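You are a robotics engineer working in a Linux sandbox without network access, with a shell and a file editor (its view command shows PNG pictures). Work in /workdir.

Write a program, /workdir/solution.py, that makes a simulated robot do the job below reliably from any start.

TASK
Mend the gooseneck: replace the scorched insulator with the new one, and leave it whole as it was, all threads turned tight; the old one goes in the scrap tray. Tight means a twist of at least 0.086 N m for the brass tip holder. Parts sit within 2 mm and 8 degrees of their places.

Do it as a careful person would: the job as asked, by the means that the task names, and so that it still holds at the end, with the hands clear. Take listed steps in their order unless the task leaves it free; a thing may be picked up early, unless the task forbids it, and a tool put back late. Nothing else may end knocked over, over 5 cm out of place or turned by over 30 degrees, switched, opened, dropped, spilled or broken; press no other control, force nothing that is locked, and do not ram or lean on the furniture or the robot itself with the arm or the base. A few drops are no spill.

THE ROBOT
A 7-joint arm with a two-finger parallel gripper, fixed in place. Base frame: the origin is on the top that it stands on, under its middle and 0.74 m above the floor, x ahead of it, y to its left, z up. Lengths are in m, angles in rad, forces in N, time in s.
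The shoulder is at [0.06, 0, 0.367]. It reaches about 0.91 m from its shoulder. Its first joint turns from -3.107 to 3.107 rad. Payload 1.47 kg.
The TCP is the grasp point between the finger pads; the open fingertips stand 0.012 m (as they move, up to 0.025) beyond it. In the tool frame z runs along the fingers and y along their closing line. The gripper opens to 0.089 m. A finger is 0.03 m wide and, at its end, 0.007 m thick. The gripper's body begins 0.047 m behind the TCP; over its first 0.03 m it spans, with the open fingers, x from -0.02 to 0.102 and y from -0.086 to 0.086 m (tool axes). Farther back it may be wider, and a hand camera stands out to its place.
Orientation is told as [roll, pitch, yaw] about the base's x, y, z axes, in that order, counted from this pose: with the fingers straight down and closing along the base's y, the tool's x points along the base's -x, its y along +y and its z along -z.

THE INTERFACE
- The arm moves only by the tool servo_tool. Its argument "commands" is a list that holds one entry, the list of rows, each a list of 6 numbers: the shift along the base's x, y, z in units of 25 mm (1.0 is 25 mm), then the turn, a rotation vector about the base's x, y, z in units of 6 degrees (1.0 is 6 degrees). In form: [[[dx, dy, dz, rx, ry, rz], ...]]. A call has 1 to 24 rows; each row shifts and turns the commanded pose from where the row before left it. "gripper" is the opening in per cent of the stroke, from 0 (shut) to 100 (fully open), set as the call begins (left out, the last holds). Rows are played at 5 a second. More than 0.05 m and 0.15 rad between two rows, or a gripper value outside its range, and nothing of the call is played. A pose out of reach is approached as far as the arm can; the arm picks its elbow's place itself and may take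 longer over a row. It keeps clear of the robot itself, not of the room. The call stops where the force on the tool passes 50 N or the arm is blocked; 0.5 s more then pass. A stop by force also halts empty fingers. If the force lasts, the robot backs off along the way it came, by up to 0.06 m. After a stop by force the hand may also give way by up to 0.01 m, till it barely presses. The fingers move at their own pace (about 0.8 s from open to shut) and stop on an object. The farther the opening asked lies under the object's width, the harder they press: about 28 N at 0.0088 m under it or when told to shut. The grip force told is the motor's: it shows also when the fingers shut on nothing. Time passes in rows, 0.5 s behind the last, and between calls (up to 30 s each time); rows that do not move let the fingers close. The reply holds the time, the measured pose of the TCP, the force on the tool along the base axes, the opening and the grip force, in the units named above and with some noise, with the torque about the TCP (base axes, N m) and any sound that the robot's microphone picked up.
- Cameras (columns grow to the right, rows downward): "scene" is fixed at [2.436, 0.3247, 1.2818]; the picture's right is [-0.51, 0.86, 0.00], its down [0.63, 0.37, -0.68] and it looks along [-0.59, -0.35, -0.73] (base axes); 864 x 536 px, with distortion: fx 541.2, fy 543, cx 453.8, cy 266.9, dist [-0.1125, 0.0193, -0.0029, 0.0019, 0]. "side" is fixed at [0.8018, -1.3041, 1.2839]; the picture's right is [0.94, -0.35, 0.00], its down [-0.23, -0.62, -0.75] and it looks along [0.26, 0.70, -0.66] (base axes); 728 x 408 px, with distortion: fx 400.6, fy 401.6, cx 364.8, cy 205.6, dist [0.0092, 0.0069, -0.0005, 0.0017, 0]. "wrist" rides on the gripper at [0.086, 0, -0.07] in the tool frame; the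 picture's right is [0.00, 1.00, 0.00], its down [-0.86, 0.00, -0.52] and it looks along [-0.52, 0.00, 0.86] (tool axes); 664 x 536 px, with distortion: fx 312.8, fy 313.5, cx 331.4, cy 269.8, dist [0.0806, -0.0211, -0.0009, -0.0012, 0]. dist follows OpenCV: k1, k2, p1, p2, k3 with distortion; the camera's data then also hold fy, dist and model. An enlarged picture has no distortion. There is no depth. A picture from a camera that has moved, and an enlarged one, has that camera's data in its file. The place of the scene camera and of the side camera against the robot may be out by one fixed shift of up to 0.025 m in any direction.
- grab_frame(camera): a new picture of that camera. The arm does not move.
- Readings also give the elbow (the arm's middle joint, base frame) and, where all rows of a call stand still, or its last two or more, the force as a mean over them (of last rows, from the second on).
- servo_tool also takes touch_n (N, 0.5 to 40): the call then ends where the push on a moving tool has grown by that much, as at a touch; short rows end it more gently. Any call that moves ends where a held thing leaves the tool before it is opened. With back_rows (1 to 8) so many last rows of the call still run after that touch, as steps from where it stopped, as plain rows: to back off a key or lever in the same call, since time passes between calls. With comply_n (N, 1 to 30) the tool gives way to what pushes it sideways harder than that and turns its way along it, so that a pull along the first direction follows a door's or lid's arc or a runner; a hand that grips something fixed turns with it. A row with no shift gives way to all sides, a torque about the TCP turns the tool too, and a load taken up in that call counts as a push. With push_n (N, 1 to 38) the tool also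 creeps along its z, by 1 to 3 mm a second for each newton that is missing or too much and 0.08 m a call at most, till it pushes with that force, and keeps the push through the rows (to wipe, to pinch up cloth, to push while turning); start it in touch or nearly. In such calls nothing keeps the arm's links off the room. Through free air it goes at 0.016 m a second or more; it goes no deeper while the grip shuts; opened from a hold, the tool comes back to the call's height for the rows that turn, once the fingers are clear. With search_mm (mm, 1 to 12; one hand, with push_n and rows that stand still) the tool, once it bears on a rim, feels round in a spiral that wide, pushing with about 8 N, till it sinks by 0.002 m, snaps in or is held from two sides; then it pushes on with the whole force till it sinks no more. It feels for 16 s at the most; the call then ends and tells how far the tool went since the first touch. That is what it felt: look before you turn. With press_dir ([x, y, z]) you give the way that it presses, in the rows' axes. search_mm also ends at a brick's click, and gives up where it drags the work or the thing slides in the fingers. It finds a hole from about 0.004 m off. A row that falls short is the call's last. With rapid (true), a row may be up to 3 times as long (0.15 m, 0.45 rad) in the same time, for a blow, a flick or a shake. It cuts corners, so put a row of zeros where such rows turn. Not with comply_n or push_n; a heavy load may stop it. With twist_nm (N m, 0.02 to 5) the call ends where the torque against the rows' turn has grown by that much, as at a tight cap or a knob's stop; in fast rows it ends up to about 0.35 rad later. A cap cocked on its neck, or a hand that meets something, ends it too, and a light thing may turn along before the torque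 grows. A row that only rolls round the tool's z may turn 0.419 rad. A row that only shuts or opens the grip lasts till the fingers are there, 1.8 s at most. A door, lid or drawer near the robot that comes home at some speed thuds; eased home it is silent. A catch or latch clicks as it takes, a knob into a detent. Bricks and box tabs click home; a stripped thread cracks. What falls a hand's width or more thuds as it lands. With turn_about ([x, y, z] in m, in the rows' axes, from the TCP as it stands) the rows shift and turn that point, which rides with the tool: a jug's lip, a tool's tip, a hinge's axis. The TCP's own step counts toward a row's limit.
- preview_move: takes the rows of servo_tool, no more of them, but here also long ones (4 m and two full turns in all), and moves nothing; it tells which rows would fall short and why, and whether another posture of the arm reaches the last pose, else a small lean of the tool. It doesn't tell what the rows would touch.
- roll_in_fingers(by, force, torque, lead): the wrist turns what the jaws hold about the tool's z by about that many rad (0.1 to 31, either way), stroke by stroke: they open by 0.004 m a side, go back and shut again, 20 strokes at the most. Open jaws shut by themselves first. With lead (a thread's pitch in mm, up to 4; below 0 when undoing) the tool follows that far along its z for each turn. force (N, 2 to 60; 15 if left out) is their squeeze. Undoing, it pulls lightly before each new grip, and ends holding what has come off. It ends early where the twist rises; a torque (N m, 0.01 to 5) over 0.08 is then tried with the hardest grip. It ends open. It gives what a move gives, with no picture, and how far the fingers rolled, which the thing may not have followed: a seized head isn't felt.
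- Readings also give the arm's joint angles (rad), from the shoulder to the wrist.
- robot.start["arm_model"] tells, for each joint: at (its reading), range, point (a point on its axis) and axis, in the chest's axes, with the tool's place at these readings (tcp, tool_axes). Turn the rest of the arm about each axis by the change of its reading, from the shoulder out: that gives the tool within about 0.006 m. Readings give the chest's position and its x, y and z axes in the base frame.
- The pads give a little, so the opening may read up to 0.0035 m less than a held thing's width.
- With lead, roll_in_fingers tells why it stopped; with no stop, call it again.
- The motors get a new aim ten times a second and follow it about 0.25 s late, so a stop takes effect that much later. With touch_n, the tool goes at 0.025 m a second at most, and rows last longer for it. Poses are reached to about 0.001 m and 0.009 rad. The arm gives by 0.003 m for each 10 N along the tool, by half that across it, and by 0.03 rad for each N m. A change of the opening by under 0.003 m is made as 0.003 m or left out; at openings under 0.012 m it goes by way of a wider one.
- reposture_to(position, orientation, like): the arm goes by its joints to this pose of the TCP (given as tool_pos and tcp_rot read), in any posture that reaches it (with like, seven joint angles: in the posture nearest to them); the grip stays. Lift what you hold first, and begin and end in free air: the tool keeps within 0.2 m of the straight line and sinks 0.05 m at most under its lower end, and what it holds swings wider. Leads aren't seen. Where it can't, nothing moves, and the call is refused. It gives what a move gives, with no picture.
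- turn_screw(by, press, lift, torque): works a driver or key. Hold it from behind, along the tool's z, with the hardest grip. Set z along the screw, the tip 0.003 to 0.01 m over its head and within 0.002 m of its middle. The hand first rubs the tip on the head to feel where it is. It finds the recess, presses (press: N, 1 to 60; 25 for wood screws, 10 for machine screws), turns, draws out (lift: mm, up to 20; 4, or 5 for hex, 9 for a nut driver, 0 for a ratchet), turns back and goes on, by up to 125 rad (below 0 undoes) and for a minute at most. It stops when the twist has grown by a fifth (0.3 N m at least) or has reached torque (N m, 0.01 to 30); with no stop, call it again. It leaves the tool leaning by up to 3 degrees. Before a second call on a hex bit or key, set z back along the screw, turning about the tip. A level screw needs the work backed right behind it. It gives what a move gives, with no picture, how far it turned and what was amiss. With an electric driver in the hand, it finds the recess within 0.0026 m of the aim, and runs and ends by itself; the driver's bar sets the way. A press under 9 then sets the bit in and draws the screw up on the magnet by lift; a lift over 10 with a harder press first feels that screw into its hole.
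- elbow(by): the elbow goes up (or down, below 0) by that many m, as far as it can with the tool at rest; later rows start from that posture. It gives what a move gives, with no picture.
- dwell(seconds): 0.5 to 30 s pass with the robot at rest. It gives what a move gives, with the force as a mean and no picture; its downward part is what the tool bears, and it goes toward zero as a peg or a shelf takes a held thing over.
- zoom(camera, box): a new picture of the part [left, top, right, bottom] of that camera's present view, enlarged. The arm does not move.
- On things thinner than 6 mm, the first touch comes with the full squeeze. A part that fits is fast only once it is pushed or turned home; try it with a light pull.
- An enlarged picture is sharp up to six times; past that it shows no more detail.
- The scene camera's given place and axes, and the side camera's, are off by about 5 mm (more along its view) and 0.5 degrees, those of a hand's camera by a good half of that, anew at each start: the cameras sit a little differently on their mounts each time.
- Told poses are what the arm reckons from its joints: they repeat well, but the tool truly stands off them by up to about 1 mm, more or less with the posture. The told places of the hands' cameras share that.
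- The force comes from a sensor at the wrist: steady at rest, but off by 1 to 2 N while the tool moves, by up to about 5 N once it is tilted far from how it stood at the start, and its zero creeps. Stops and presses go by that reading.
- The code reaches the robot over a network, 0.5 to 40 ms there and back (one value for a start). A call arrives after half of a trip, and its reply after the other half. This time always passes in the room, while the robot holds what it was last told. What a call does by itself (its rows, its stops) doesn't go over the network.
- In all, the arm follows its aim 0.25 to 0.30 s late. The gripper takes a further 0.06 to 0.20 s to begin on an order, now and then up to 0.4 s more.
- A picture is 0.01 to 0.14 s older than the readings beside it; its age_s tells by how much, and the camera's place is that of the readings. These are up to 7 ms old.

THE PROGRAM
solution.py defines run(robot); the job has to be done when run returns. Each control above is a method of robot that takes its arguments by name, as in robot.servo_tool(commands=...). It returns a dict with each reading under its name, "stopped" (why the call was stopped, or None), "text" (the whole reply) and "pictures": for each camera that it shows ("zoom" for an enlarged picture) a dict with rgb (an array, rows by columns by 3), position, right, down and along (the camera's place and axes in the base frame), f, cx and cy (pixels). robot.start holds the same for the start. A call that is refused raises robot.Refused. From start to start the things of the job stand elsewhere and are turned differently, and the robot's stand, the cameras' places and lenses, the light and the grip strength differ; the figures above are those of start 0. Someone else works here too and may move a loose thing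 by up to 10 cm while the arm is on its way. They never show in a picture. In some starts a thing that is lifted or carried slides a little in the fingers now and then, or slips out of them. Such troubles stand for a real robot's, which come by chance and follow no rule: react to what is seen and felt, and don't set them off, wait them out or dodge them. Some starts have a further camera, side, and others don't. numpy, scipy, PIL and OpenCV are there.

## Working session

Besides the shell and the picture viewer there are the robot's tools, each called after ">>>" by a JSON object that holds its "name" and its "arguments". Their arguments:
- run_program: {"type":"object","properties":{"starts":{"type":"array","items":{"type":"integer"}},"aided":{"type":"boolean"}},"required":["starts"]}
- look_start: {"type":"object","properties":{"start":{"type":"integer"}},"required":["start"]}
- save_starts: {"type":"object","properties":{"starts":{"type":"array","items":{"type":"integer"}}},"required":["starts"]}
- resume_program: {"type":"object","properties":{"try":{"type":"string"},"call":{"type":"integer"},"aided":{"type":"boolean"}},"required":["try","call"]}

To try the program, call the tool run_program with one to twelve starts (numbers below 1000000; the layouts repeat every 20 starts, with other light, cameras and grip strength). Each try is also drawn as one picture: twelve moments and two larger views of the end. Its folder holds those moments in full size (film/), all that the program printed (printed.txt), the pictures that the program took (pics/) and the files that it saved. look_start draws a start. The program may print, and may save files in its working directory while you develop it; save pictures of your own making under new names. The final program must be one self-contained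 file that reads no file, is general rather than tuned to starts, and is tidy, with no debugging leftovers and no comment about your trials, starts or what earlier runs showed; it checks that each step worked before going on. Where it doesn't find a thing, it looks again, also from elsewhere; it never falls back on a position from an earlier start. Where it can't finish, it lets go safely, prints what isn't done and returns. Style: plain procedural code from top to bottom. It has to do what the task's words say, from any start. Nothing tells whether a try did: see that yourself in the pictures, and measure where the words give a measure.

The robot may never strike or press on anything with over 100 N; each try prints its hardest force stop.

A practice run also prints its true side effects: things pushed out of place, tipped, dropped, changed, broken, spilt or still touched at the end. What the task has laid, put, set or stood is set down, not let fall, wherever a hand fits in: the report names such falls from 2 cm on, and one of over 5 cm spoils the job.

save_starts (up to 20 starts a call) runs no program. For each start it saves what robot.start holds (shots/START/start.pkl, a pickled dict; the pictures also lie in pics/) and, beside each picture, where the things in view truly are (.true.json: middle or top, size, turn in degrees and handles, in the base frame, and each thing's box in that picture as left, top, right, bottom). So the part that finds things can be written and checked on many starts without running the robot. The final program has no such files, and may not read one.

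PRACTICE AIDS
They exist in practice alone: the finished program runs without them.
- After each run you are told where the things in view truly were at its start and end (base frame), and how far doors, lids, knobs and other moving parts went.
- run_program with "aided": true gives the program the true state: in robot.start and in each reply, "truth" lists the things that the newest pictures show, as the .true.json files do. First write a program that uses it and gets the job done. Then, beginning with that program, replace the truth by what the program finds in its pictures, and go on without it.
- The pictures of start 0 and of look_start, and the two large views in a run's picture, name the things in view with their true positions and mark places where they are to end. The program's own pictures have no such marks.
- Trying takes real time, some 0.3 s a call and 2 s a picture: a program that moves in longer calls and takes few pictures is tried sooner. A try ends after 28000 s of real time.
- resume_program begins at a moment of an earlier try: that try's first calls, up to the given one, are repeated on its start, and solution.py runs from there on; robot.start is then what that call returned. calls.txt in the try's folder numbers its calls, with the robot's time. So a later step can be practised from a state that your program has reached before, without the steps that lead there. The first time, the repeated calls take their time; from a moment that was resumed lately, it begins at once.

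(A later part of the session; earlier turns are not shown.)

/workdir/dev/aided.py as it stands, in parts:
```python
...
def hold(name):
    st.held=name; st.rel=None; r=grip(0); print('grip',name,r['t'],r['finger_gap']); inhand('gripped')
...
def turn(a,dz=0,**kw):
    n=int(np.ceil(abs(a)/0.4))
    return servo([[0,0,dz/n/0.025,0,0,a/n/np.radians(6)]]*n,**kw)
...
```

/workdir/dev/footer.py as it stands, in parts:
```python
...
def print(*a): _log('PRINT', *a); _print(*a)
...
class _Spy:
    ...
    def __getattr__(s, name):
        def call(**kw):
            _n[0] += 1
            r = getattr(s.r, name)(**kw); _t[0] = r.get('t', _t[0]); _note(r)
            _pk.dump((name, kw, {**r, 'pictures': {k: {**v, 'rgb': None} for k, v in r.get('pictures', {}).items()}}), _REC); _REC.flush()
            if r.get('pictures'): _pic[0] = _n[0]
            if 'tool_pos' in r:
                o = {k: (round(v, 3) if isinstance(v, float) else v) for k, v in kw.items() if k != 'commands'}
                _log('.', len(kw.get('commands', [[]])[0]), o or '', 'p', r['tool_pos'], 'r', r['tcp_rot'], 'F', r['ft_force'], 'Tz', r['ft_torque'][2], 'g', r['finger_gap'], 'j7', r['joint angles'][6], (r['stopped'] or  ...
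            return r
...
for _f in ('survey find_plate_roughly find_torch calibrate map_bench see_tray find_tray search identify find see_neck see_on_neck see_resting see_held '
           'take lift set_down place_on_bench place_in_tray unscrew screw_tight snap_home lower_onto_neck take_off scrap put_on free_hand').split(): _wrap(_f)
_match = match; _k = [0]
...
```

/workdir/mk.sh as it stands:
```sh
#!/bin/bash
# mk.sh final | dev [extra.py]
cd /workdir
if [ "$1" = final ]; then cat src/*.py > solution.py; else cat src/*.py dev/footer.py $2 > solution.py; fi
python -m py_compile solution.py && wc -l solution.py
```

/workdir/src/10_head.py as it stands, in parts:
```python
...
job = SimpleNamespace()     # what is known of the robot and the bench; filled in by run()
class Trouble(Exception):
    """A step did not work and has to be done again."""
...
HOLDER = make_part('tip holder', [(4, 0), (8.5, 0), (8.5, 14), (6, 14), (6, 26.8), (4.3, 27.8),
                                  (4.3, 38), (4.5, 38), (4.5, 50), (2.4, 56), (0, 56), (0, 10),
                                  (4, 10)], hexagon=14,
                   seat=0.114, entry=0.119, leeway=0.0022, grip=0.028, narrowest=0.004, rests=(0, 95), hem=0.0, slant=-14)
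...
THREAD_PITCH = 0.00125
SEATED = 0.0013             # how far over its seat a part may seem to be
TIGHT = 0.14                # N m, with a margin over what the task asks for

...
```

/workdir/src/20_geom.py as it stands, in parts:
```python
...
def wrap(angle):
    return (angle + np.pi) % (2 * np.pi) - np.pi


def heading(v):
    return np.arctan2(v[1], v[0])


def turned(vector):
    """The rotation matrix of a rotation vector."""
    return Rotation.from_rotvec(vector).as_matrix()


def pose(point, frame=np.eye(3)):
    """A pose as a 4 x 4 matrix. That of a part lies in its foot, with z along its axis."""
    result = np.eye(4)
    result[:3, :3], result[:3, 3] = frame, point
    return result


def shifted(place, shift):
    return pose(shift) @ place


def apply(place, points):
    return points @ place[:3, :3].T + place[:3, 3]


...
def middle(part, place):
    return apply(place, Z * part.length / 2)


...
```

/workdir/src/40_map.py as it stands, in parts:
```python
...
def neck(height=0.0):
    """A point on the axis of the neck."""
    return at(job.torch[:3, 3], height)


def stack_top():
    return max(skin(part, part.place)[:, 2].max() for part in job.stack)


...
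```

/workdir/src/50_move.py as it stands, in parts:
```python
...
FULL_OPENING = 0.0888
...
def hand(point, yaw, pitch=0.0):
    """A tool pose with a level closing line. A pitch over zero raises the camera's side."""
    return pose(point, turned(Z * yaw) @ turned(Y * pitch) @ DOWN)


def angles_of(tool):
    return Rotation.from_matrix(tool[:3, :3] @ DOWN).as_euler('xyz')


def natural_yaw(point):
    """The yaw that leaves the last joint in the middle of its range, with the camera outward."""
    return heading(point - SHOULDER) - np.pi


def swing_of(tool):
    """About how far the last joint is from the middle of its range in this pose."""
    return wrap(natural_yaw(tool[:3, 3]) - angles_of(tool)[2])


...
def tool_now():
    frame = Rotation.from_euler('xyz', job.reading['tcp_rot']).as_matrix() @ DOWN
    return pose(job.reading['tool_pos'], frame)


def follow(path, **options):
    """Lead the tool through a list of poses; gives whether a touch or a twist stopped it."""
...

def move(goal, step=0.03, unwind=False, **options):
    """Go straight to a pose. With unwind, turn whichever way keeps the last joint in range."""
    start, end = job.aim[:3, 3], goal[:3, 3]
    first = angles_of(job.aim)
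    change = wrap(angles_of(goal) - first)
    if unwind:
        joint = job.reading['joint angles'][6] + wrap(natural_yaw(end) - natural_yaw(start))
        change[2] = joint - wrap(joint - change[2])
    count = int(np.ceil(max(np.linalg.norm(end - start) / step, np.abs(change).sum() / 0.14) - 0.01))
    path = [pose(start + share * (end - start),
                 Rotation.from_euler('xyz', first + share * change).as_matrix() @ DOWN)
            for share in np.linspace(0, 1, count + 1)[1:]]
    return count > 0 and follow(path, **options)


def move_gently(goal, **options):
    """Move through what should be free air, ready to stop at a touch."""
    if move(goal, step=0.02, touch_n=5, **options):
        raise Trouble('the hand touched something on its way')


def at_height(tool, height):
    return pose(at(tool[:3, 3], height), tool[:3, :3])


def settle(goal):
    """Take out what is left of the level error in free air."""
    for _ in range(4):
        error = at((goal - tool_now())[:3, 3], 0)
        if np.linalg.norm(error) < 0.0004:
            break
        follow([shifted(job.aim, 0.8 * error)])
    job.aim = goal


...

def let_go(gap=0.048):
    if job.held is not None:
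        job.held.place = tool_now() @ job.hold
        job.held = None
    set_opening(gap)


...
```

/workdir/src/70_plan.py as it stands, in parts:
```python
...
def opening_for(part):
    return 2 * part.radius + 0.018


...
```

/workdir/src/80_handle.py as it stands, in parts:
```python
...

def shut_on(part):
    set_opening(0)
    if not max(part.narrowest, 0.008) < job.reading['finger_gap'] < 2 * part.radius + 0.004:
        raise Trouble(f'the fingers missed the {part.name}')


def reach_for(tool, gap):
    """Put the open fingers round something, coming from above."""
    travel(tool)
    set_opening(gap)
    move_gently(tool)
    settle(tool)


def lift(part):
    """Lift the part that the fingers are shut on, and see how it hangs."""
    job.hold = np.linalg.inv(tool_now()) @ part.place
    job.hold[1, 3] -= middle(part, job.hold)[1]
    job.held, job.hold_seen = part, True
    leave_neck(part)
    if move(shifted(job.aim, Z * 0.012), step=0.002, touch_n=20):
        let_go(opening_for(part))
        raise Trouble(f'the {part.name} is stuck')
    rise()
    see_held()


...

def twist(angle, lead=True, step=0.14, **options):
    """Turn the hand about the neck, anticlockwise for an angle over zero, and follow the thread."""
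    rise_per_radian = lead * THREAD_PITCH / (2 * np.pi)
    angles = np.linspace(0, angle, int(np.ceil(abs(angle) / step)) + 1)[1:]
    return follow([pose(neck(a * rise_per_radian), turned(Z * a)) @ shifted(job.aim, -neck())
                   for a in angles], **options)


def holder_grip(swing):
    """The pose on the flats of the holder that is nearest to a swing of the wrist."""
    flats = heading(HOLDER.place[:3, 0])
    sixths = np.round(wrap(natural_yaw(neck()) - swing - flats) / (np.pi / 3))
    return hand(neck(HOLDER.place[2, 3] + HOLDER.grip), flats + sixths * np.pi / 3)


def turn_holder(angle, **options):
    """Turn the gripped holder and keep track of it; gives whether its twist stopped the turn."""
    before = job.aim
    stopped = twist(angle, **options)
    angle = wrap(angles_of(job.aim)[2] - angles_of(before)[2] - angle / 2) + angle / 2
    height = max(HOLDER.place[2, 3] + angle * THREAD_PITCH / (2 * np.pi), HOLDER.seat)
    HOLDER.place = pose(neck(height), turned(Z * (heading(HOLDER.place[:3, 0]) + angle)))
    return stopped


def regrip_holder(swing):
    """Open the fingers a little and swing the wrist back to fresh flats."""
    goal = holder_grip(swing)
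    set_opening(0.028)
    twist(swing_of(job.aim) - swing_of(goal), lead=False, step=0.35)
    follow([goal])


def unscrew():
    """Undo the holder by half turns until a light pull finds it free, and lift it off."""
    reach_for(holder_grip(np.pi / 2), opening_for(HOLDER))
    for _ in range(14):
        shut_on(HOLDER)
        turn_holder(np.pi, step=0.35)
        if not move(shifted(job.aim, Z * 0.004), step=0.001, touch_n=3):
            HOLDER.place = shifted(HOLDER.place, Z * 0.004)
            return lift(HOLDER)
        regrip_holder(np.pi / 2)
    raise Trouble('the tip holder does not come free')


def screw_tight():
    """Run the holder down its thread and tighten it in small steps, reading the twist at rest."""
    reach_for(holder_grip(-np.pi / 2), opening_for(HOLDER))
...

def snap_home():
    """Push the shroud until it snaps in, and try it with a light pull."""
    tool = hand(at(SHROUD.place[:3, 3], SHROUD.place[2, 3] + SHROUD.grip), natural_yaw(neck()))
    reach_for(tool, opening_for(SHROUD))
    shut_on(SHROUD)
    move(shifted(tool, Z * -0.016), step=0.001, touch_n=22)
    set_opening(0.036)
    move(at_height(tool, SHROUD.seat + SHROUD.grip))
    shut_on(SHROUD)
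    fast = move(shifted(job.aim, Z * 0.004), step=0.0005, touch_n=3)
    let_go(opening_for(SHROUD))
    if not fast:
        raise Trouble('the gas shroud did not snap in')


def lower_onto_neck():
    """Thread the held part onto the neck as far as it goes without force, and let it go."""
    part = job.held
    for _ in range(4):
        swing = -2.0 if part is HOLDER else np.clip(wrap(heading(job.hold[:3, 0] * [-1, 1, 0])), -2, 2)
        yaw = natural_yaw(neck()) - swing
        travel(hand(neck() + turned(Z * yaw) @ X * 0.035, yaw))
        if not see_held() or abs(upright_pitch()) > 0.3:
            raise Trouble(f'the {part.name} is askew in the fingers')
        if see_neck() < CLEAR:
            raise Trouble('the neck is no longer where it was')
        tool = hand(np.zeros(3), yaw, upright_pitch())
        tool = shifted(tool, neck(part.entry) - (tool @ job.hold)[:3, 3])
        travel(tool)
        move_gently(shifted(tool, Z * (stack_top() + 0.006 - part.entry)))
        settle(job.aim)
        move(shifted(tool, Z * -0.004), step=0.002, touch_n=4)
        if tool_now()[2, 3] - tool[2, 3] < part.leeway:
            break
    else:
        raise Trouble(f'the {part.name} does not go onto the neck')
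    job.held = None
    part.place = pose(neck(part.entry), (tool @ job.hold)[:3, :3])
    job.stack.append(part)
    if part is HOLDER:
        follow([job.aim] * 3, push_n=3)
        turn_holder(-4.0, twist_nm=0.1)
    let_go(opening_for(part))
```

```bash
cd /workdir; cat > dev/rec.py <<'EOF'
import pickle
def load_rec(run):
    out=[]
    with open(run+'/rec.pkl','rb') as f:
        while True:
            try: out.append(pickle.load(f))
            except EOFError: return out
EOF
python - <<'EOF'
import sys; sys.path.insert(0,'dev')
from rec import *; import numpy as np
np.set_printoptions(precision=1,suppress=True,linewidth=200)
R=load_rec('runs/024_start1'); prev=np.array(R[0][2]['tool_pos']); cum=np.zeros(3)
for i,(n,kw,r) in enumerate(R[1:130],1):
    if n!='servo_tool': continue
    d=np.array(kw['commands'][0])[:,:3].sum(0)*0.025; p=np.array(r['tool_pos'])
    e=(p-prev-d)*1000; prev=p
    if r['stopped']: cum[:]=0; print(i,'stopped'); continue
    cum+=e; print(i,'d',d*1000,'res',e,'cum',cum,[k[:5] for k in kw if k!='commands'],r['ft_force'][2])
EOF
```

```text
1 d [118.9  66.5 -33. ] res [ 0.2  0.9 -0.2] cum [ 0.2  0.9 -0.2] [] -0.1
3 d [ 41.6  31.7 -30. ] res [ 0.3 -0.2 -0.9] cum [ 0.6  0.7 -1.1] [] 0.0
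5 d [0.6 1.2 0. ] res [-0.5  0.1  0.2] cum [ 0.   0.8 -0.9] [] 0.1
8 d [  -0.6   -0.9 -105. ] res [-0.6  0.6  0.6] cum [-0.5  1.4 -0.3] [] 0.6
10 d [-0.4 -0.1  0. ] res [ 0.7 -0.3 -0.2] cum [ 0.2  1.1 -0.5] [] 0.1
12 d [ 0.  0. 85.] res [ 0.7 -1.2 -0.4] cum [ 0.9 -0.1 -0.9] [] -0.3
13 d [-28.8 -43.4   0. ] res [-0.5  0.9  0. ] cum [ 0.4  0.7 -0.9] [] 0.2
16 d [19.8 -7.1  0. ] res [-0.3  0.2  0.1] cum [ 0.1  1.  -0.8] [] 0.1
17 d [ 1.7 -0.6  0. ] res [0.  0.2 0. ] cum [ 0.1  1.2 -0.8] [] 0.0
20 d [  5.9  49.7 -85. ] res [-0.6  0.1  0.6] cum [-0.5  1.3 -0.2] [] 0.3
22 d [  0.   0. 105.] res [ 0.  -1.  -0.5] cum [-0.5  0.3 -0.7] [] 0.2
23 d [-39.  -45.6   0. ] res [0.3 0.4 0.6] cum [-0.2  0.7 -0.1] [] -0.1
26 d [  39.    45.6 -105. ] res [ 0.5  0.6 -0.4] cum [ 0.4  1.2 -0.5] [] 0.4
28 d [-0.1  0.   0. ] res [-0.3 -0.9 -0.4] cum [ 0.   0.3 -0.9] [] 0.1
29 d [0. 0. 0.] res [ 0.   0.  -0.1] cum [ 0.   0.3 -1. ] ['gripp'] 0.1
30 d [  0.   0. -67.] res [0.  0.4 0.4] cum [ 0.   0.7 -0.6] ['touch'] 0.3
31 d [-0.  -0.6  0. ] res [ 0.2 -0.3 -0.1] cum [ 0.2  0.4 -0.7] [] 0.2
32 d [0. 0. 0.] res [-0.4  0.2  0.1] cum [-0.2  0.6 -0.6] ['gripp'] 0.4
33 d [ 0.  0. 12.] res [-0.1  0.5 -0.1] cum [-0.3  1.1 -0.7] ['touch'] -0.8
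34 d [ 0.   0.  65.4] res [-0.1 -0.8  0.3] cum [-0.4  0.3 -0.4] [] -1.0
36 d [-74.9  62.6   0.3] res [-0.4 -0.2 -0.8] cum [-0.8  0.1 -1.3] ['touch'] -1.0
38 d [  -0.   -0. -170.] res [ 0.4  0.4 -0.3] cum [-0.4  0.5 -1.6] ['touch'] -1.0
39 stopped
40 d [0. 0. 0.] res [ 0.   0.  -0.1] cum [ 0.   0.  -0.1] ['gripp'] 0.3
41 d [  0.    0.  171.8] res [-0.3 -0.3  1.4] cum [-0.3 -0.3  1.3] [] 0.2
42 d [-0.1  0.5 -0. ] res [ 0.3 -0.1 -0.3] cum [ 0.  -0.4  1. ] [] 0.0
44 d [ 75.4 -63.2   0. ] res [0.  0.6 0.2] cum [0.  0.1 1.2] [] 0.1
46 d [0.  0.2 0. ] res [-0.  -0.5 -0.4] cum [-0.  -0.3  0.8] [] 0.0
47 d [0. 0. 0.] res [ 0.   0.  -0.1] cum [-0.  -0.3  0.7] ['gripp'] 0.1
48 d [  0.   0. -58.] res [-0.4 -0.1 -0.4] cum [-0.4 -0.4  0.3] ['touch'] 0.3
49 d [0.3 0.3 0. ] res [-0.2 -0.1  0.5] cum [-0.6 -0.6  0.8] [] 0.2
50 d [0. 0. 0.] res [ 0.7  0.2 -0.2] cum [ 0.1 -0.4  0.6] ['gripp'] 0.2
51 d [ 0.  0. 12.] res [ 0.1  0.1 -0.3] cum [ 0.2 -0.3  0.3] ['touch'] 0.1
52 d [ 0.   0.  42.6] res [-0.8  0.5  1.1] cum [-0.6  0.2  1.4] [] -0.1
54 d [-159.2   -0.3    0.6] res [ 0.5 -0.5 -0.1] cum [-0.1 -0.3  1.3] ['touch'] 0.2
56 d [   0.    -0.1 -170.1] res [ 0.3  0.4 -0.6] cum [0.2 0.1 0.7] ['touch'] 0.4
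57 stopped
58 d [0. 0. 0.] res [0. 0. 0.] cum [0. 0. 0.] ['gripp'] 0.4
59 d [  0.    0.  185.2] res [-0.1 -0.1  0.3] cum [-0.1 -0.1  0.3] [] 0.4
60 d [0.2 0.5 0. ] res [-0.3 -0.4  0. ] cum [-0.4 -0.5  0.3] [] 0.4
62 d [158.7  -0.9   0. ] res [0.2 0.2 0.3] cum [-0.2 -0.3  0.6] [] 0.3
64 d [0.3 0.  0. ] res [ 0.2 -0.2 -0.5] cum [ 0.  -0.5  0.1] [] 0.2
65 d [0. 0. 0.] res [0. 0. 0.] cum [ 0.  -0.5  0.1] ['gripp'] 0.2
66 d [  0.   0. -73.] res [ 0.  -0.3  0.2] cum [ 0.  -0.8  0.3] ['touch'] 0.6
67 d [-0.   0.6  0. ] res [0.4 0.6 0.4] cum [ 0.5 -0.3  0.7] [] 0.5
68 d [-0.4 -0.3  0. ] res [-0.9 -0.7 -0.5] cum [-0.5 -0.9  0.2] [] 0.5
69 d [0.7 0.5 0. ] res [0.6 0.7 0.1] cum [ 0.2 -0.2  0.3] [] 0.4
70 d [-0.4 -0.5  0. ] res [ 0.3  0.4 -0.1] cum [0.4 0.1 0.2] [] 0.4
71 d [0. 0. 0.] res [ 0.1 -0.8  0.3] cum [ 0.5 -0.7  0.5] ['gripp'] 0.3
72 d [0.  0.  0.6] res [-1.6  1.1 -0.3] cum [-1.1  0.4  0.2] [] 0.4
73 stopped
74 d [0. 0. 0.] res [ 0.9 -1.   0.1] cum [ 0.9 -1.   0.1] ['gripp'] 0.5
75 d [ 2.3 -1.6  0. ] res [0.2 0.1 0.2] cum [ 1.1 -0.9  0.3] [] 0.2
76 d [-1.2  0.8 -0.2] res [-0.2  0.2 -0.1] cum [ 0.8 -0.7  0.2] [] 0.2
77 d [0. 0. 0.] res [ 0.   0.1 -0.1] cum [ 0.8 -0.6  0.1] ['gripp'] 0.2
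78 d [0.  0.  0.6] res [-2.3  2.2  0.1] cum [-1.5  1.6  0.2] [] 0.4
79 stopped
80 d [0. 0. 0.] res [0. 0. 0.] cum [0. 0. 0.] ['gripp'] 0.4
81 d [ 2.9 -3.2  0. ] res [-0.1 -0.6  0.2] cum [-0.1 -0.6  0.2] [] 0.2
82 d [-1.5  1.6 -0.2] res [-0.3  0.8 -0. ] cum [-0.5  0.2  0.2] [] 0.2
83 d [0. 0. 0.] res [0.2 0.2 0. ] cum [-0.3  0.4  0.2] ['gripp'] 0.3
84 d [0.  0.  0.6] res [0.1 0.  0.3] cum [-0.2  0.4  0.4] [] 0.6
85 stopped
86 d [0. 0. 0.] res [0. 0. 0.] cum [0. 0. 0.] ['gripp'] 0.3
87 d [ 0.3 -0.8 -0. ] res [-0.5 -0.2 -0.2] cum [-0.5 -0.2 -0.2] [] 0.4
88 d [-0.2  0.4 -0.4] res [ 0.7 -0.7  0.3] cum [ 0.1 -0.9  0.1] [] 0.6
89 d [0. 0. 0.] res [0.4 0.7 0.4] cum [ 0.5 -0.2  0.5] ['gripp'] 0.4
90 d [0.  0.  0.6] res [-1.4  0.9 -0. ] cum [-0.9  0.7  0.5] [] 0.4
91 stopped
92 d [0. 0. 0.] res [ 0.6 -1.4 -0.2] cum [ 0.6 -1.4 -0.2] ['gripp'] 0.2
93 d [ 1.7 -1.4  0. ] res [ 0.6 -0.2 -0.2] cum [ 1.2 -1.6 -0.4] [] 0.5
94 d [-2.   2.3 -0.1] res [-0.4  0.5  0. ] cum [ 0.8 -1.1 -0.4] [] 0.3
95 d [0. 0. 0.] res [-0.1  0.   0. ] cum [ 0.7 -1.1 -0.4] ['gripp'] 0.5
96 d [0.  0.  0.6] res [ 0.4 -0.4 -0. ] cum [ 1.1 -1.5 -0.4] [] 0.4
97 stopped
98 d [0. 0. 0.] res [-0.2  0.  -1.3] cum [-0.2  0.  -1.3] ['gripp'] 0.4
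99 d [ 0.1 -0.2  0. ] res [0.1 0.6 0.3] cum [-0.1  0.6 -1. ] [] 0.6
100 d [-0.1  0.1  0. ] res [ 0.2 -0.3 -0. ] cum [ 0.   0.3 -1. ] [] 0.7
101 d [0. 0. 0.] res [-0.1  0.   0. ] cum [-0.1  0.3 -1. ] ['gripp'] 0.8
102 d [0.  0.  0.6] res [-0.3  0.1 -0.1] cum [-0.4  0.4 -1.1] [] 0.3
103 stopped
104 d [0. 0. 0.] res [ 0.   0.  -0.9] cum [ 0.   0.  -0.9] ['gripp'] 0.5
105 d [ 0.7 -0.8  0. ] res [0.1 0.1 0.4] cum [ 0.1  0.1 -0.5] [] 0.5
106 d [-0.4  0.4  1.1] res [ 0.2 -0.4  0.2] cum [ 0.2 -0.3 -0.3] [] 0.4
107 d [0. 0. 0.] res [ 0.  -0.1 -0.1] cum [ 0.2 -0.4 -0.4] ['gripp'] 0.6
108 d [0.  0.  0.6] res [-1.1  1.2 -0.1] cum [-0.9  0.8 -0.6] [] 0.5
109 stopped
110 d [0. 0. 0.] res [ 0.8 -0.1  0. ] cum [ 0.8 -0.1  0. ] ['gripp'] 0.6
111 d [ 1.7 -1.6 -0. ] res [ 0.7 -1.1 -0.2] cum [ 1.5 -1.2 -0.2] [] 0.7
112 d [-0.9  0.8  0.6] res [-0.4  0.4  0.5] cum [ 1.  -0.8  0.3] [] 0.6
113 d [0. 0. 0.] res [-0.1 -0.1  0. ] cum [ 0.9 -0.9  0.3] ['gripp'] 0.7
114 d [0.  0.  0.6] res [-2.2  2.1 -0.1] cum [-1.3  1.2  0.2] [] 0.5
115 stopped
116 d [0. 0. 0.] res [ 2.3 -1.8 -0.2] cum [ 2.3 -1.8 -0.2] ['gripp'] 0.6
117 d [-2.1  1.4 -0. ] res [-0.1 -0.4 -0.2] cum [ 2.2 -2.2 -0.4] [] 0.7
118 d [ 1.  -0.7 -0. ] res [0.4 0.8 0.4] cum [ 2.5 -1.4  0. ] [] 0.6
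119 d [0. 0. 0.] res [-0.2 -0.3 -0.2] cum [ 2.3 -1.7 -0.2] ['gripp'] 0.9
120 d [0.  0.  0.6] res [-0.5 -0.2  0.4] cum [ 1.8 -1.9  0.2] [] 0.7
121 d [0. 0. 4.] res [ 0.1 -0.2 -0.1] cum [ 1.9 -2.1  0.1] ['touch'] 0.1
122 d [ 0.  0. 12.] res [-0.1  0.1  0.5] cum [ 1.8 -2.   0.6] ['touch'] 0.1
124 d [ 92.7 -62.2   0.4] res [ 0.6 -0.7 -0.6] cum [ 2.4 -2.7  0. ] ['touch'] 0.3
126 d [   0.    -0.  -123.4] res [-0.6  0.4  0.4] cum [ 1.8 -2.3  0.4] ['touch'] 0.1
127 stopped
128 d [0. 0. 0.] res [0. 0. 0.] cum [0. 0. 0.] ['gripp'] 0.6
129 d [  0.    0.  187.1] res [-1.2  0.3  0.4] cum [-1.2  0.3  0.4] [] 0.6
```

```bash
cd /workdir; awk '$1>=66 && $1<=98' runs/024_start1/log.txt | cut -c1-170; grep -c . runs/024_start1/log.txt; grep -h "match" runs/024_start[01]/log.txt | awk '{print $4,$5,$6}' | sort | uniq -c | awk '{k=$2" "$3; a[k]=a[k]" "$4} END{for(k in a) print k":"a[k]}' | cut -c1-250
```

```text
  66  107.5   . 4 {'touch_n': 5} p [0.2303, 0.4691, 0.1423] r [0.005, -0.005, 2.45] F [-0.1, -0.1, 0.6] Tz 0.01 g 0.034 j7 1.861  
  67  108.3   . 1  p [0.2307, 0.4703, 0.1427] r [0.003, -0.007, 2.451] F [0.1, -0.1, 0.5] Tz 0.0 g 0.034 j7 1.861  
  68  109.1   . 1  p [0.2294, 0.4693, 0.1422] r [0.003, -0.005, 2.45] F [0.1, -0.2, 0.5] Tz 0.0 g 0.034 j7 1.862  
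  69  109.8   . 1  p [0.2307, 0.4705, 0.1423] r [0.004, -0.007, 2.451] F [0.1, -0.3, 0.4] Tz 0.01 g 0.034 j7 1.861  
  70  110.6   . 1  p [0.2306, 0.4704, 0.1422] r [0.003, -0.005, 2.451] F [0.0, -0.2, 0.4] Tz 0.0 g 0.034 j7 1.861  
  71  111.9   . 1 {'gripper': 0.0} p [0.2307, 0.4696, 0.1425] r [0.002, -0.007, 2.451] F [2.5, -0.9, 0.3] Tz -0.01 g 0.0173 j7 1.861  
  72  114.3   . 9  p [0.2291, 0.4707, 0.1428] r [0.005, -0.002, -0.679] F [1.0, 3.1, 0.4] Tz -0.01 g 0.0173 j7 -1.025  
  73  115.4   . 4 {'touch_n': 3} p [0.2291, 0.4707, 0.1428] r [0.005, -0.002, -0.681] F [-0.7, 0.1, 0.5] Tz 0.01 g 0.0173 j7 -1.021 stopped in row 3: the force on the too
  74  117.0   . 1 {'gripper': 31.532} p [0.23, 0.4697, 0.1429] r [0.005, -0.002, -0.689] F [0.0, -0.3, 0.5] Tz 0.0 g 0.0283 j7 -1.016  
  75  119.3   . 9  p [0.2325, 0.4682, 0.1431] r [0.002, -0.009, 2.447] F [0.0, -0.3, 0.2] Tz 0.0 g 0.0283 j7 1.866  
  76  120.1   . 1  p [0.2311, 0.4692, 0.1428] r [-0.001, 0.0, 2.451] F [0.0, -0.2, 0.2] Tz 0.0 g 0.0283 j7 1.88  
  77  121.2   . 1 {'gripper': 0.0} p [0.2311, 0.4693, 0.1427] r [-0.001, 0.0, 2.451] F [0.3, 0.2, 0.2] Tz 0.01 g 0.0168 j7 1.88  
  78  123.6   . 9  p [0.2288, 0.4715, 0.1434] r [0.0, 0.004, -0.689] F [-2.1, 3.2, 0.4] Tz -0.01 g 0.0168 j7 -1.012  
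  79  124.6   . 4 {'touch_n': 3} p [0.2288, 0.4715, 0.1434] r [0.0, 0.003, -0.686] F [0.0, -0.3, 0.4] Tz 0.01 g 0.0168 j7 -1.014 stopped in row 2: the force on the tool c
  80  125.8   . 1 {'gripper': 31.532} p [0.2288, 0.4715, 0.1434] r [0.0, 0.004, -0.688] F [-0.1, -0.4, 0.4] Tz 0.0 g 0.0283 j7 -1.014  
  81  128.1   . 9  p [0.2316, 0.4677, 0.1436] r [-0.004, 0.002, 2.449] F [-0.1, -0.3, 0.2] Tz 0.0 g 0.0283 j7 1.89  
  82  128.9   . 1  p [0.2298, 0.4701, 0.1434] r [-0.004, 0.002, 2.454] F [0.0, -0.2, 0.2] Tz 0.0 g 0.0283 j7 1.89  
  83  130.0   . 1 {'gripper': 0.0} p [0.23, 0.4703, 0.1434] r [-0.004, 0.002, 2.454] F [0.6, 0.6, 0.3] Tz 0.0 g 0.0168 j7 1.89  
  84  132.4   . 9  p [0.2301, 0.4703, 0.1443] r [0.0, 0.004, -0.693] F [0.1, -0.5, 0.6] Tz 0.01 g 0.0168 j7 -1.004  
  85  133.4   . 4 {'touch_n': 3} p [0.2301, 0.4703, 0.1443] r [0.0, 0.004, -0.693] F [0.0, -0.4, 0.4] Tz 0.01 g 0.0168 j7 -1.004 stopped in row 2: the force on the tool c
  86  134.6   . 1 {'gripper': 31.532} p [0.2301, 0.4703, 0.1443] r [0.0, 0.004, -0.693] F [0.1, -0.3, 0.3] Tz 0.0 g 0.0283 j7 -1.004  
  87  136.9   . 9  p [0.2299, 0.4693, 0.1441] r [-0.003, 0.002, 2.45] F [-0.2, -0.2, 0.4] Tz -0.01 g 0.0283 j7 1.901  
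  88  137.7   . 1  p [0.2304, 0.469, 0.144] r [0.0, -0.005, 2.452] F [-0.1, 0.0, 0.6] Tz -0.02 g 0.0283 j7 1.887  
  89  138.8   . 1 {'gripper': 0.0} p [0.2308, 0.4697, 0.1444] r [-0.002, -0.005, 2.452] F [1.5, 1.8, 0.4] Tz -0.01 g 0.0173 j7 1.887  
  90  141.2   . 9  p [0.2294, 0.4706, 0.145] r [0.004, -0.004, -0.682] F [-0.2, 3.0, 0.4] Tz -0.02 g 0.0173 j7 -1.0  
  91  142.3   . 4 {'touch_n': 3} p [0.2294, 0.4706, 0.145] r [0.004, -0.004, -0.681] F [-0.1, 2.9, 0.1] Tz -0.01 g 0.0173 j7 -1.002 stopped in row 3: the force on the too
  92  143.2   . 1 {'gripper': 31.532} p [0.23, 0.4692, 0.1448] r [0.004, -0.003, -0.689] F [0.1, -0.2, 0.2] Tz 0.0 g 0.0283 j7 -0.997  
  93  145.7   . 9  p [0.2323, 0.4676, 0.1446] r [0.0, -0.007, 2.445] F [0.4, -0.3, 0.5] Tz -0.01 g 0.0283 j7 1.89  
  94  146.5   . 1  p [0.2299, 0.4704, 0.1445] r [-0.003, 0.0, 2.454] F [0.3, -0.2, 0.3] Tz 0.0 g 0.0283 j7 1.901  
  95  147.6   . 1 {'gripper': 0.0} p [0.2298, 0.4704, 0.1445] r [-0.002, 0.0, 2.454] F [0.0, -0.4, 0.5] Tz 0.0 g 0.0168 j7 1.901  
  96  150.8   . 9  p [0.2302, 0.47, 0.1451] r [0.002, 0.002, -0.688] F [0.5, 0.3, 0.4] Tz 0.01 g 0.0168 j7 -0.997  
  97  151.7   . 4 {'touch_n': 3} p [0.2302, 0.47, 0.1451] r [0.002, 0.002, -0.688] F [-0.1, -0.8, 0.5] Tz 0.01 g 0.0168 j7 -0.997 stopped in row 2: the force on the tool 
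  98  153.6   . 1 {'gripper': 31.532} p [0.23, 0.47, 0.1438] r [0.002, 0.002, -0.688] F [0.0, -0.2, 0.4] Tz -0.01 g 0.0283 j7 -0.995  
779
gas shroud: 0.87 0.89 0.90 0.91 0.92 0.93 0.94 0.95 0.96
scorched insulator: 0.76 0.78 0.79 0.82 0.83
neck 0.75: <[0.23
neck 0.76: <[0.5303
new insulator: 0.65 0.67 0.71 0.72 0.77 0.82 0.83 0.85
gas diffuser: 0.70 0.73 0.74 0.76 0.77 0.78 0.79 0.80 0.81 0.92 0.94
tip holder: 0.64 0.65 0.66 0.67 0.68 0.70 0.71 0.73 0.75
mouth of: the
```

```bash
cd /workdir; awk '$1>=177 && $1<=187' runs/024_start0/log.txt | cut -c1-190;  awk '$1>=434' runs/024_start0/log.txt | cut -c1-190 | grep -v match | head -75
```

```text
 177  296.7    match neck 0.76 <[0.5303 0.2048 0.095 ] z[0. 0. 1.] x-157>
 177  296.7   = see_neck 0.756 neck [0.5303 0.2048] yaw -175.5 TRUE -175.0 None cpu 0.1
 178  298.9   . 2 {'touch_n': 5} p [0.5313, 0.204, 0.165] r [-0.002, -0.007, 1.552] F [0.2, 0.2, 0.0] Tz -0.01 g 0.0196 j7 2.089  
 179  299.7   . 1 {'touch_n': 5} p [0.5309, 0.2049, 0.1588] r [0.0, -0.007, 1.552] F [0.3, 0.2, -0.1] Tz 0.0 g 0.0196 j7 2.096  
 180  300.4   . 1  p [0.5309, 0.2049, 0.1589] r [-0.002, -0.007, 1.552] F [0.2, 0.1, 0.0] Tz 0.0 g 0.0196 j7 2.094  
 181  301.2   . 1  p [0.5309, 0.2049, 0.1589] r [-0.002, -0.007, 1.552] F [0.3, 0.2, 0.0] Tz 0.0 g 0.0196 j7 2.094  
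 182  301.9   . 1  p [0.53, 0.2042, 0.1587] r [-0.002, -0.007, 1.552] F [0.4, 0.2, 0.2] Tz 0.0 g 0.0196 j7 2.094  
 183  302.7   . 1  p [0.5309, 0.2048, 0.1589] r [0.0, -0.007, 1.552] F [-0.1, 0.5, 0.2] Tz -0.01 g 0.0196 j7 2.094  
 184  305.2   . 17 {'touch_n': 4} p [0.5304, 0.2046, 0.143] r [0.0, -0.007, 1.552] F [0.1, 0.0, 0.5] Tz 0.01 g 0.0196 j7 2.103 stopped in row 10: the force on the tool changed by as much  
 185  306.4   MOVED new insulator [0.531, 0.205, 0.12] -> [0.53, 0.205, 0.107] tilt 0
 185  306.4   . 1 {'gripper': np.float64(50.676)} p [0.5304, 0.2046, 0.143] r [0.0, -0.007, 1.552] F [0.5, 0.0, 0.1] Tz 0.01 g 0.0456 j7 2.103  
 185  306.4  find new insulator
 186  308.3   . 6  p [0.5306, 0.205, 0.2156] r [-0.002, -0.007, 1.552] F [0.2, -0.2, 0.1] Tz 0.0 g 0.0456 j7 2.061  
 187  311.8   . 15  p [0.5302, 0.2053, 0.2155] r [0.0, -0.003, -2.729] F [0.6, -0.1, 0.5] Tz 0.0 g 0.0456 j7 0.159  
 187  311.8   see_on_neck new insulator
 434  650.5   . 8 {'touch_n': 5} p [0.498, 0.1899, 0.2119] r [-0.003, 0.002, -2.728] F [0.5, 0.2, 0.1] Tz 0.0 g 0.0188 j7 0.07  
 434  650.5   see_held
 435  650.5   = see_held True hold <[0.0004 0.0002 0.0291] z[ 0.  0. -1.] x-180> at <[0.4985 0.19   0.1828] z[ 0.   -0.01  1.  ] x-156> ERR [-0.5 -1.  -1.2] tilt 0 yaw -174.0 cpu 0.1
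 435  650.5   see_neck
 436  650.5   = see_neck 0.646 neck [0.5296 0.2045] yaw -175.5 TRUE -175.0 [0.53, 0.205, 0.142] cpu 0.4
 437  653.0   . 2 {'touch_n': 5} p [0.5292, 0.2039, 0.2113] r [-0.003, 0.0, -2.728] F [0.7, -0.1, 0.0] Tz 0.01 g 0.0188 j7 0.099  
 438  653.8   . 1 {'touch_n': 5} p [0.5292, 0.2038, 0.2053] r [-0.003, 0.002, -2.728] F [0.6, 0.4, 0.2] Tz 0.0 g 0.0188 j7 0.103  
 439  654.5   . 1  p [0.5286, 0.2048, 0.2053] r [-0.003, 0.002, -2.728] F [0.6, 0.1, 0.5] Tz -0.01 g 0.0188 j7 0.105  
 440  655.2   . 1  p [0.5287, 0.2047, 0.2053] r [-0.003, 0.002, -2.728] F [0.7, 0.2, 0.1] Tz 0.0 g 0.0188 j7 0.105  
 441  656.0   . 1  p [0.5292, 0.2038, 0.2054] r [-0.003, 0.002, -2.728] F [0.6, 0.3, 0.2] Tz -0.01 g 0.0188 j7 0.103  
 442  656.7   . 1  p [0.5291, 0.204, 0.2054] r [-0.003, 0.002, -2.728] F [0.5, 0.2, 0.2] Tz -0.01 g 0.0188 j7 0.103  
 443  662.1   . 24 {'touch_n': 4} p [0.5292, 0.2044, 0.1572] r [-0.003, 0.0, -2.728] F [0.8, 0.3, 0.4] Tz 0.0 g 0.0188 j7 0.14  
 444  663.2   . 2 {'touch_n': 4} p [0.5292, 0.2042, 0.1564] r [-0.003, 0.002, -2.728] F [0.2, 0.3, 0.8] Tz -0.01 g 0.0188 j7 0.141 stopped in row 2: the force on the tool changed by as much 
 445  664.3   . 1 {'gripper': np.float64(41.667)} p [0.5291, 0.2042, 0.1564] r [-0.003, 0.002, -2.728] F [0.2, 0.4, 0.3] Tz -0.01 g 0.0367 j7 0.141  
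 445  664.3  find gas diffuser
 446  665.9   . 5  p [0.5288, 0.2044, 0.2156] r [-0.003, 0.002, -2.728] F [0.8, 0.2, 0.5] Tz 0.0 g 0.0367 j7 0.096  
 447  666.6   . 1  p [0.5297, 0.2055, 0.2155] r [0.003, 0.002, -2.733] F [0.1, 0.7, 0.3] Tz -0.02 g 0.0367 j7 0.11  
 447  666.6   see_on_neck gas diffuser
 448  666.6   = see_on_neck True  at <[0.5298 0.2049 0.128 ] z[0. 0. 1.] x-156> ERR [-0.2 -0.1  0. ] tilt 0 yaw -174.0 cpu 0.2
 448  666.6 put_on gas shroud
 448  666.6  find gas shroud
 449  668.1   . 4  p [0.5341, 0.324, 0.2147] r [0.002, -0.002, -2.545] F [0.7, 0.0, -0.1] Tz -0.01 g 0.0367 j7 0.161  
 449  668.1   see_resting gas shroud
 450  668.1   = see_resting True  at <[0.5338 0.3244 0.    ] z[0. 0. 1.] x-146> ERR [-0.2  0.4  0. ] tilt 0 yaw -163.0 cpu 0.1
 450  668.1  take gas shroud
 451  669.0   . 1  p [0.5331, 0.3252, 0.2147] r [0.0, 0.0, -2.552] F [0.8, 0.2, 0.6] Tz 0.0 g 0.0367 j7 0.171  
 452  669.9   . 1 {'gripper': np.float64(50.563)} p [0.5331, 0.3252, 0.2147] r [0.0, 0.0, -2.552] F [0.5, 0.2, 0.4] Tz 0.0 g 0.0448 j7 0.171  
 453  677.3   . 9 {'touch_n': 5} p [0.5337, 0.3251, 0.044] r [0.0, 0.0, -2.552] F [0.4, -0.2, 0.5] Tz 0.0 g 0.0448 j7 0.251  
 454  678.0   . 1  p [0.5335, 0.3237, 0.0437] r [0.0, 0.0, -2.552] F [0.4, -0.1, 0.4] Tz -0.01 g 0.0448 j7 0.251  
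 455  678.8   . 1  p [0.5341, 0.3251, 0.044] r [0.0, 0.0, -2.552] F [0.7, 0.2, 0.1] Tz -0.01 g 0.0448 j7 0.251  
 456  679.5   . 1  p [0.5342, 0.325, 0.044] r [0.0, 0.0, -2.552] F [0.7, 0.3, 0.1] Tz -0.01 g 0.0448 j7 0.251  
 457  680.3   . 1  p [0.5336, 0.3235, 0.0437] r [0.0, 0.0, -2.552] F [0.5, 0.3, 0.3] Tz -0.01 g 0.0448 j7 0.251  
 457  680.3   see_resting gas shroud
 458  680.3   = see_resting True  at <[0.5345 0.3241 0.    ] z[0. 0. 1.] x-146> ERR [0.5 0.1 0. ] tilt 0 yaw -163.0 cpu 0.1
 459  682.0   . 1 {'gripper': 0.0} p [0.5335, 0.3235, 0.0437] r [0.0, 0.0, -2.552] F [0.7, 0.1, 0.4] Tz -0.01 g 0.0263 j7 0.251  
 459  682.0   lift gas shroud
 460  683.8    . 6 {'touch_n': 20} p [0.5333, 0.3237, 0.0557] r [0.0, 0.0, -2.552] F [0.4, 0.3, -1.0] Tz -0.02 g 0.0263 j7 0.244  
 461  687.3    . 15  p [0.5329, 0.324, 0.2258] r [0.0, 0.0, -2.552] F [0.6, 0.1, -0.6] Tz 0.0 g 0.0263 j7 0.155  
 461  687.3    see_held
 462  687.3    = see_held True hold <[0.0004 0.0001 0.0442] z[-0.  0. -1.] x180> at <[0.5333 0.3241 0.1816] z[ 0. -0.  1.] x-146> ERR [ 0.3 -1.  -0.4] tilt 0 yaw -163.0 cpu 0.1
 462  687.3  lower_onto_neck
 463  693.5   . 7 {'touch_n': 5} p [0.4967, 0.1902, 0.2262] r [-0.002, 0.002, -2.737] F [0.5, 0.3, -0.8] Tz -0.01 g 0.0263 j7 0.059  
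 463  693.5   see_held
 464  693.5   = see_held True hold <[0.0004 0.0001 0.0442] z[ 0.  0. -1.] x180> at <[0.4971 0.1904 0.182 ] z[ 0.   -0.01  1.  ] x-157> ERR [ 0.1 -0.8 -1. ] tilt 0 yaw -174.0 cpu 0.1
 464  693.5   see_neck
 465  693.5   = see_neck 0.699 neck [0.5297 0.2045] yaw -175.5 TRUE -175.0 [0.53, 0.205, 0.136] cpu 0.2
 466  696.5   . 2 {'touch_n': 5} p [0.5297, 0.204, 0.2269] r [-0.002, 0.002, -2.735] F [0.6, 0.3, -0.8] Tz -0.01 g 0.0263 j7 0.086  
 467  697.3   . 1 {'touch_n': 5} p [0.5287, 0.2036, 0.2208] r [-0.002, 0.002, -2.735] F [0.6, 0.3, -0.4] Tz 0.0 g 0.0263 j7 0.089  
 468  698.2   . 1  p [0.5291, 0.2051, 0.2212] r [-0.002, 0.002, -2.735] F [0.3, 0.3, -0.6] Tz 0.0 g 0.0263 j7 0.091  
 469  699.0   . 1  p [0.5297, 0.2038, 0.2207] r [-0.001, 0.002, -2.737] F [0.0, 0.3, -0.4] Tz -0.01 g 0.0263 j7 0.089  
 470  699.7   . 1  p [0.5296, 0.204, 0.2208] r [-0.001, 0.002, -2.735] F [0.2, 0.5, -0.6] Tz 0.0 g 0.0263 j7 0.089  
 471  700.5   . 1  p [0.5284, 0.2049, 0.2205] r [-0.001, 0.0, -2.735] F [0.1, 0.2, -0.8] Tz -0.01 g 0.0263 j7 0.091  
 472  705.8   . 24 {'touch_n': 4} p [0.5288, 0.2045, 0.1732] r [-0.001, 0.0, -2.735] F [0.4, 0.4, -0.5] Tz 0.0 g 0.0263 j7 0.136  
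 473  709.1   . 13 {'touch_n': 4} p [0.5291, 0.2045, 0.1489] r [0.0, 0.002, -2.735] F [0.7, -0.8, 0.4] Tz 0.0 g 0.0263 j7 0.155 stopped in row 13: the force on the tool changed by as much  
 474  710.3   . 1 {'gripper': np.float64(50.563)} p [0.5289, 0.205, 0.1489] r [0.0, 0.002, -2.735] F [0.7, 0.0, 0.2] Tz -0.01 g 0.0448 j7 0.157  
 474  710.3  find gas shroud
 475  712.8   . 6  p [0.5289, 0.205, 0.2147] r [0.0, 0.002, -2.735] F [0.6, 0.3, 0.1] Tz -0.01 g 0.0448 j7 0.106  
 476  713.5   . 1  p [0.5288, 0.205, 0.2147] r [0.0, 0.002, -2.735] F [0.6, 0.1, 0.5] Tz -0.02 g 0.0448 j7 0.106  
 476  713.5   see_on_neck gas shroud
 477  713.5   = see_on_neck True  at <[0.5292 0.2044 0.104 ] z[0. 0. 1.] x-156> ERR [-0.8 -0.6 -2. ] tilt 0 yaw -174.0 cpu 0.2
 477  713.5  snap_home
 478  714.5   . 1  p [0.5288, 0.205, 0.2147] r [0.0, 0.002, -2.735] F [0.7, 0.2, 0.4] Tz -0.01 g 0.0448 j7 0.106  
 479  715.2   . 1 {'gripper': np.float64(50.563)} p [0.5288, 0.205, 0.2147] r [0.0, 0.002, -2.735] F [0.8, 0.3, 0.3] Tz -0.02 g 0.0448 j7 0.106  
 480  718.4   . 4 {'touch_n': 5} p [0.5291, 0.205, 0.1472] r [0.0, 0.002, -2.735] F [0.5, 0.3, 0.4] Tz 0.01 g 0.0448 j7 0.155  
 481  719.2   . 1  p [0.5288, 0.2048, 0.147] r [0.0, 0.002, -2.735] F [0.4, 0.2, 0.6] Tz 0.01 g 0.0448 j7 0.155  
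 482  719.9   . 1  p [0.5289, 0.2048, 0.1471] r [0.0, 0.002, -2.735] F [0.4, -0.1, 0.6] Tz 0.0 g 0.0448 j7 0.155  
 483  720.7   . 1  p [0.5296, 0.2038, 0.1475] r [0.0, 0.002, -2.735] F [0.5, 0.2, 0.6] Tz 0.0 g 0.0448 j7 0.154  
 484  721.4   . 1  p [0.5289, 0.2049, 0.1472] r [0.0, 0.002, -2.735] F [0.4, 0.1, 0.3] Tz 0.0 g 0.0448 j7 0.155  
 485  722.5   . 1 {'gripper': 0.0} p [0.529, 0.2046, 0.1471] r [0.0, 0.002, -2.735] F [0.5, 0.1, 0.3] Tz 0.0 g 0.0263 j7 0.154  
 486  725.3   . 16 {'touch_n': 22} p [0.5294, 0.2041, 0.1456] r [0.0, -0.002, -2.736] F [-0.1, -0.7, 0.4] Tz -0.05 g 0.026 j7 0.157 stopped in row 11: the force on the tool changed by as muc
 487  726.2   . 1 {'gripper': 40.541} p [0.5294, 0.2045, 0.1457] r [0.0, -0.002, -2.736] F [0.7, 0.4, 0.3] Tz -0.01 g 0.0356 j7 0.157  
 488  727.0   . 1  p [0.5296, 0.2045, 0.1481] r [0.0, 0.0, -2.728] F [0.6, 0.5, 0.5] Tz -0.02 g 0.0356 j7 0.147  
 489  728.1   . 1 {'gripper': 0.0} p [0.5298, 0.2043, 0.1483] r [0.0, 0.0, -2.728] F [0.7, -0.3, 0.6] Tz -0.03 g 0.0263 j7 0.147  
 490  729.5   . 8 {'touch_n': 3} p [0.5298, 0.2043, 0.1483] r [0.0, 0.0, -2.728] F [0.8, -0.5, 0.1] Tz -0.05 g 0.0263 j7 0.147 stopped in row 4: the force on the tool changed by as much a 
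 491  730.6   . 1 {'gripper': np.float64(50.563)} p [0.5291, 0.2052, 0.1486] r [0.0, 0.0, -2.728] F [0.0, 0.3, 0.5] Tz -0.02 g 0.0448 j7 0.15  
```

```bash
cd /workdir; python - <<'EOF'
p='/workdir/src/50_move.py'; s=open(p).read()
a=s.index('def settle(goal):'); b=s.index('def let_go(')
s=s[:a]+'''def move_exactly(goal, **options):
    """Move on from where the tool reads to be, which takes out the error of the last move."""
    job.aim = tool_now()
    return move(goal, **options)


def set_opening(gap):
    follow([job.aim], gripper=100 * gap / FULL_OPENING)
    job.aim = tool_now()


'''+s[b:]
s=s.replace("def move(goal, step=0.03, unwind=False, **options):","def move(goal, step=0.03, turn=0.14, unwind=False, **options):")
s=s.replace("np.abs(change).sum() / 0.14)","np.abs(change).sum() / turn)")
s=s.replace("def let_go(gap=0.048):","def let_go(gap):")
open(p,'w').write(s)

p='/workdir/src/80_handle.py'; s=open(p).read()
s=s.replace("""    move_gently(tool)
    settle(tool)
""","""    move_gently(tool)
""")
a=s.index('def twist('); b=s.index('def snap_home')
s=s[:a]+'''def holder_grip(swing):
    """The pose on the flats of the holder that is nearest to a swing of the wrist."""
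    flats = heading(HOLDER.place[:3, 0])
    sixths = np.round(wrap(natural_yaw(neck()) - swing - flats) / (np.pi / 3))
    return hand(neck(HOLDER.place[2, 3] + HOLDER.grip), flats + sixths * np.pi / 3)


def turn_holder(angle, step=0.14, **options):
    """Turn the gripped holder along its thread, undoing it for an angle over zero.
    Gives whether a rising twist stopped the turn."""
    start, lead = job.aim, THREAD_PITCH / (2 * np.pi)
    axis = apply(start, job.hold[:3, 3])
    angles = np.linspace(0, angle, int(np.ceil(abs(angle) / step)) + 1)[1:]
    stopped = follow([pose(axis + Z * a * lead, turned(Z * a)) @ shifted(start, -axis) for a in angles],
                     **options)
    angle = wrap(angles_of(job.aim)[2] - angles_of(start)[2] - angle / 2) + angle / 2
    HOLDER.place = pose(neck(max(HOLDER.place[2, 3] + angle * lead, HOLDER.seat)),
                        turned(Z * (heading(HOLDER.place[:3, 0]) + angle)))
    return stopped


def swing_back(swing):
    """Open the fingers a little and bring them to other flats of the holder."""
    set_opening(0.028)
    move(holder_grip(swing), turn=0.35, unwind=True)


def unscrew():
    """Undo the holder by half turns until a light pull finds it free, and lift it off."""
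    reach_for(holder_grip(np.pi / 2), opening_for(HOLDER))
    for _ in range(14):
        shut_on(HOLDER)
        turn_holder(np.pi, step=0.35)
        if not move(shifted(job.aim, Z * 0.004), step=0.001, touch_n=3):
            HOLDER.place = shifted(HOLDER.place, Z * 0.004)
            return lift(HOLDER)
        swing_back(np.pi / 2)
    raise Trouble('the tip holder does not come free')


def tighten(zero):
    """Turn the holder on in small steps while its twist rises; gives whether it has got tight."""
    twists = [0.0]
    for _ in range(20):
        turn_holder(-0.03)
        twists.append(job.reading['ft_torque'][2] - zero)
        if min(twists[-2:]) >= TIGHT:
            return True
        if len(twists) > 6 and max(twists[-3:]) < 0.03:
            break
    return False


def screw_tight():
    """Run the holder down its thread by half turns, and tighten it."""
    reach_for(holder_grip(-np.pi / 2), opening_for(HOLDER))
    for _ in range(16):
        zero = job.reading['ft_torque'][2]
        shut_on(HOLDER)
        if turn_holder(swing_of(job.aim) - np.pi / 2, twist_nm=0.1) and tighten(zero):
            return let_go(0.03)
        swing_back(-np.pi / 2)
    raise Trouble('the tip holder does not get tight')


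'''+s[b:]
s=s.replace('''def shut_on(part):
    set_opening(0)
    if not max(part.narrowest, 0.008) < job.reading['finger_gap'] < 2 * part.radius + 0.004:
        raise Trouble(f'the fingers missed the {part.name}')
''','''def shut_on(part):
    """Shut the fingers, and note how the part sits between them."""
    set_opening(0)
    if not max(part.narrowest, 0.008) < job.reading['finger_gap'] < 2 * part.radius + 0.004:
        raise Trouble(f'the fingers missed the {part.name}')
    job.hold = np.linalg.inv(tool_now()) @ part.place
    job.hold[1, 3] -= middle(part, job.hold)[1]
''')
s=s.replace('''    job.hold = np.linalg.inv(tool_now()) @ part.place
    job.hold[1, 3] -= middle(part, job.hold)[1]
    job.held, job.hold_seen''','''    job.held, job.hold_seen''')
s=s.replace('''            HOLDER.place = shifted(HOLDER.place, Z * 0.004)
''','')
s=s.replace('''        move_gently(shifted(tool, Z * (stack_top() + 0.006 - part.entry)))
        settle(job.aim)
        move(shifted(tool, Z * -0.004), step=0.002, touch_n=4)
        if tool_now()[2, 3] - tool[2, 3] < part.leeway:
            break
''','''        if feel_down(tool, stack_top() - part.entry) < part.leeway:
            break
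''')
s=s.replace('''def lower_onto_neck():''','''def feel_down(tool, free):
    """Lower the tool towards a pose, which it is free to do down to some height over it.
    Go on after each touch that lets it further; gives how far over the pose it ends."""
    for height in (free + 0.007, free + 0.003):
        move_exactly(shifted(tool, Z * height), step=0.004, touch_n=4)
    move_exactly(shifted(tool, Z * -0.004), step=0.002, touch_n=4)
    left, before = (tool_now() - tool)[2, 3], np.inf
    while 0.0012 < left < before - 0.0005:
        move(at_height(job.aim, tool[2, 3] - 0.004), step=0.0015, touch_n=6)
        left, before = (tool_now() - tool)[2, 3], left
    return left


def lower_onto_neck():''')
open(p,'w').write(s)
p='/workdir/src/10_head.py'; s=open(p).read()
s=s.replace("TIGHT = 0.14 ","TIGHT = 0.15 ")
open(p,'w').write(s)
p='/workdir/dev/footer.py'; s=open(p).read()
s=s.replace("lower_onto_neck take_off","lower_onto_neck feel_down tighten take_off").replace("(r['stopped'] or '')[:60]","(r['stopped'] or '')[:40].replace('stopped in','ST')").replace("round(v, 3) if","round(float(v), 1) if")
open(p,'w').write(s)
EOF
./mk.sh dev
```

```text
1438 solution.py
```

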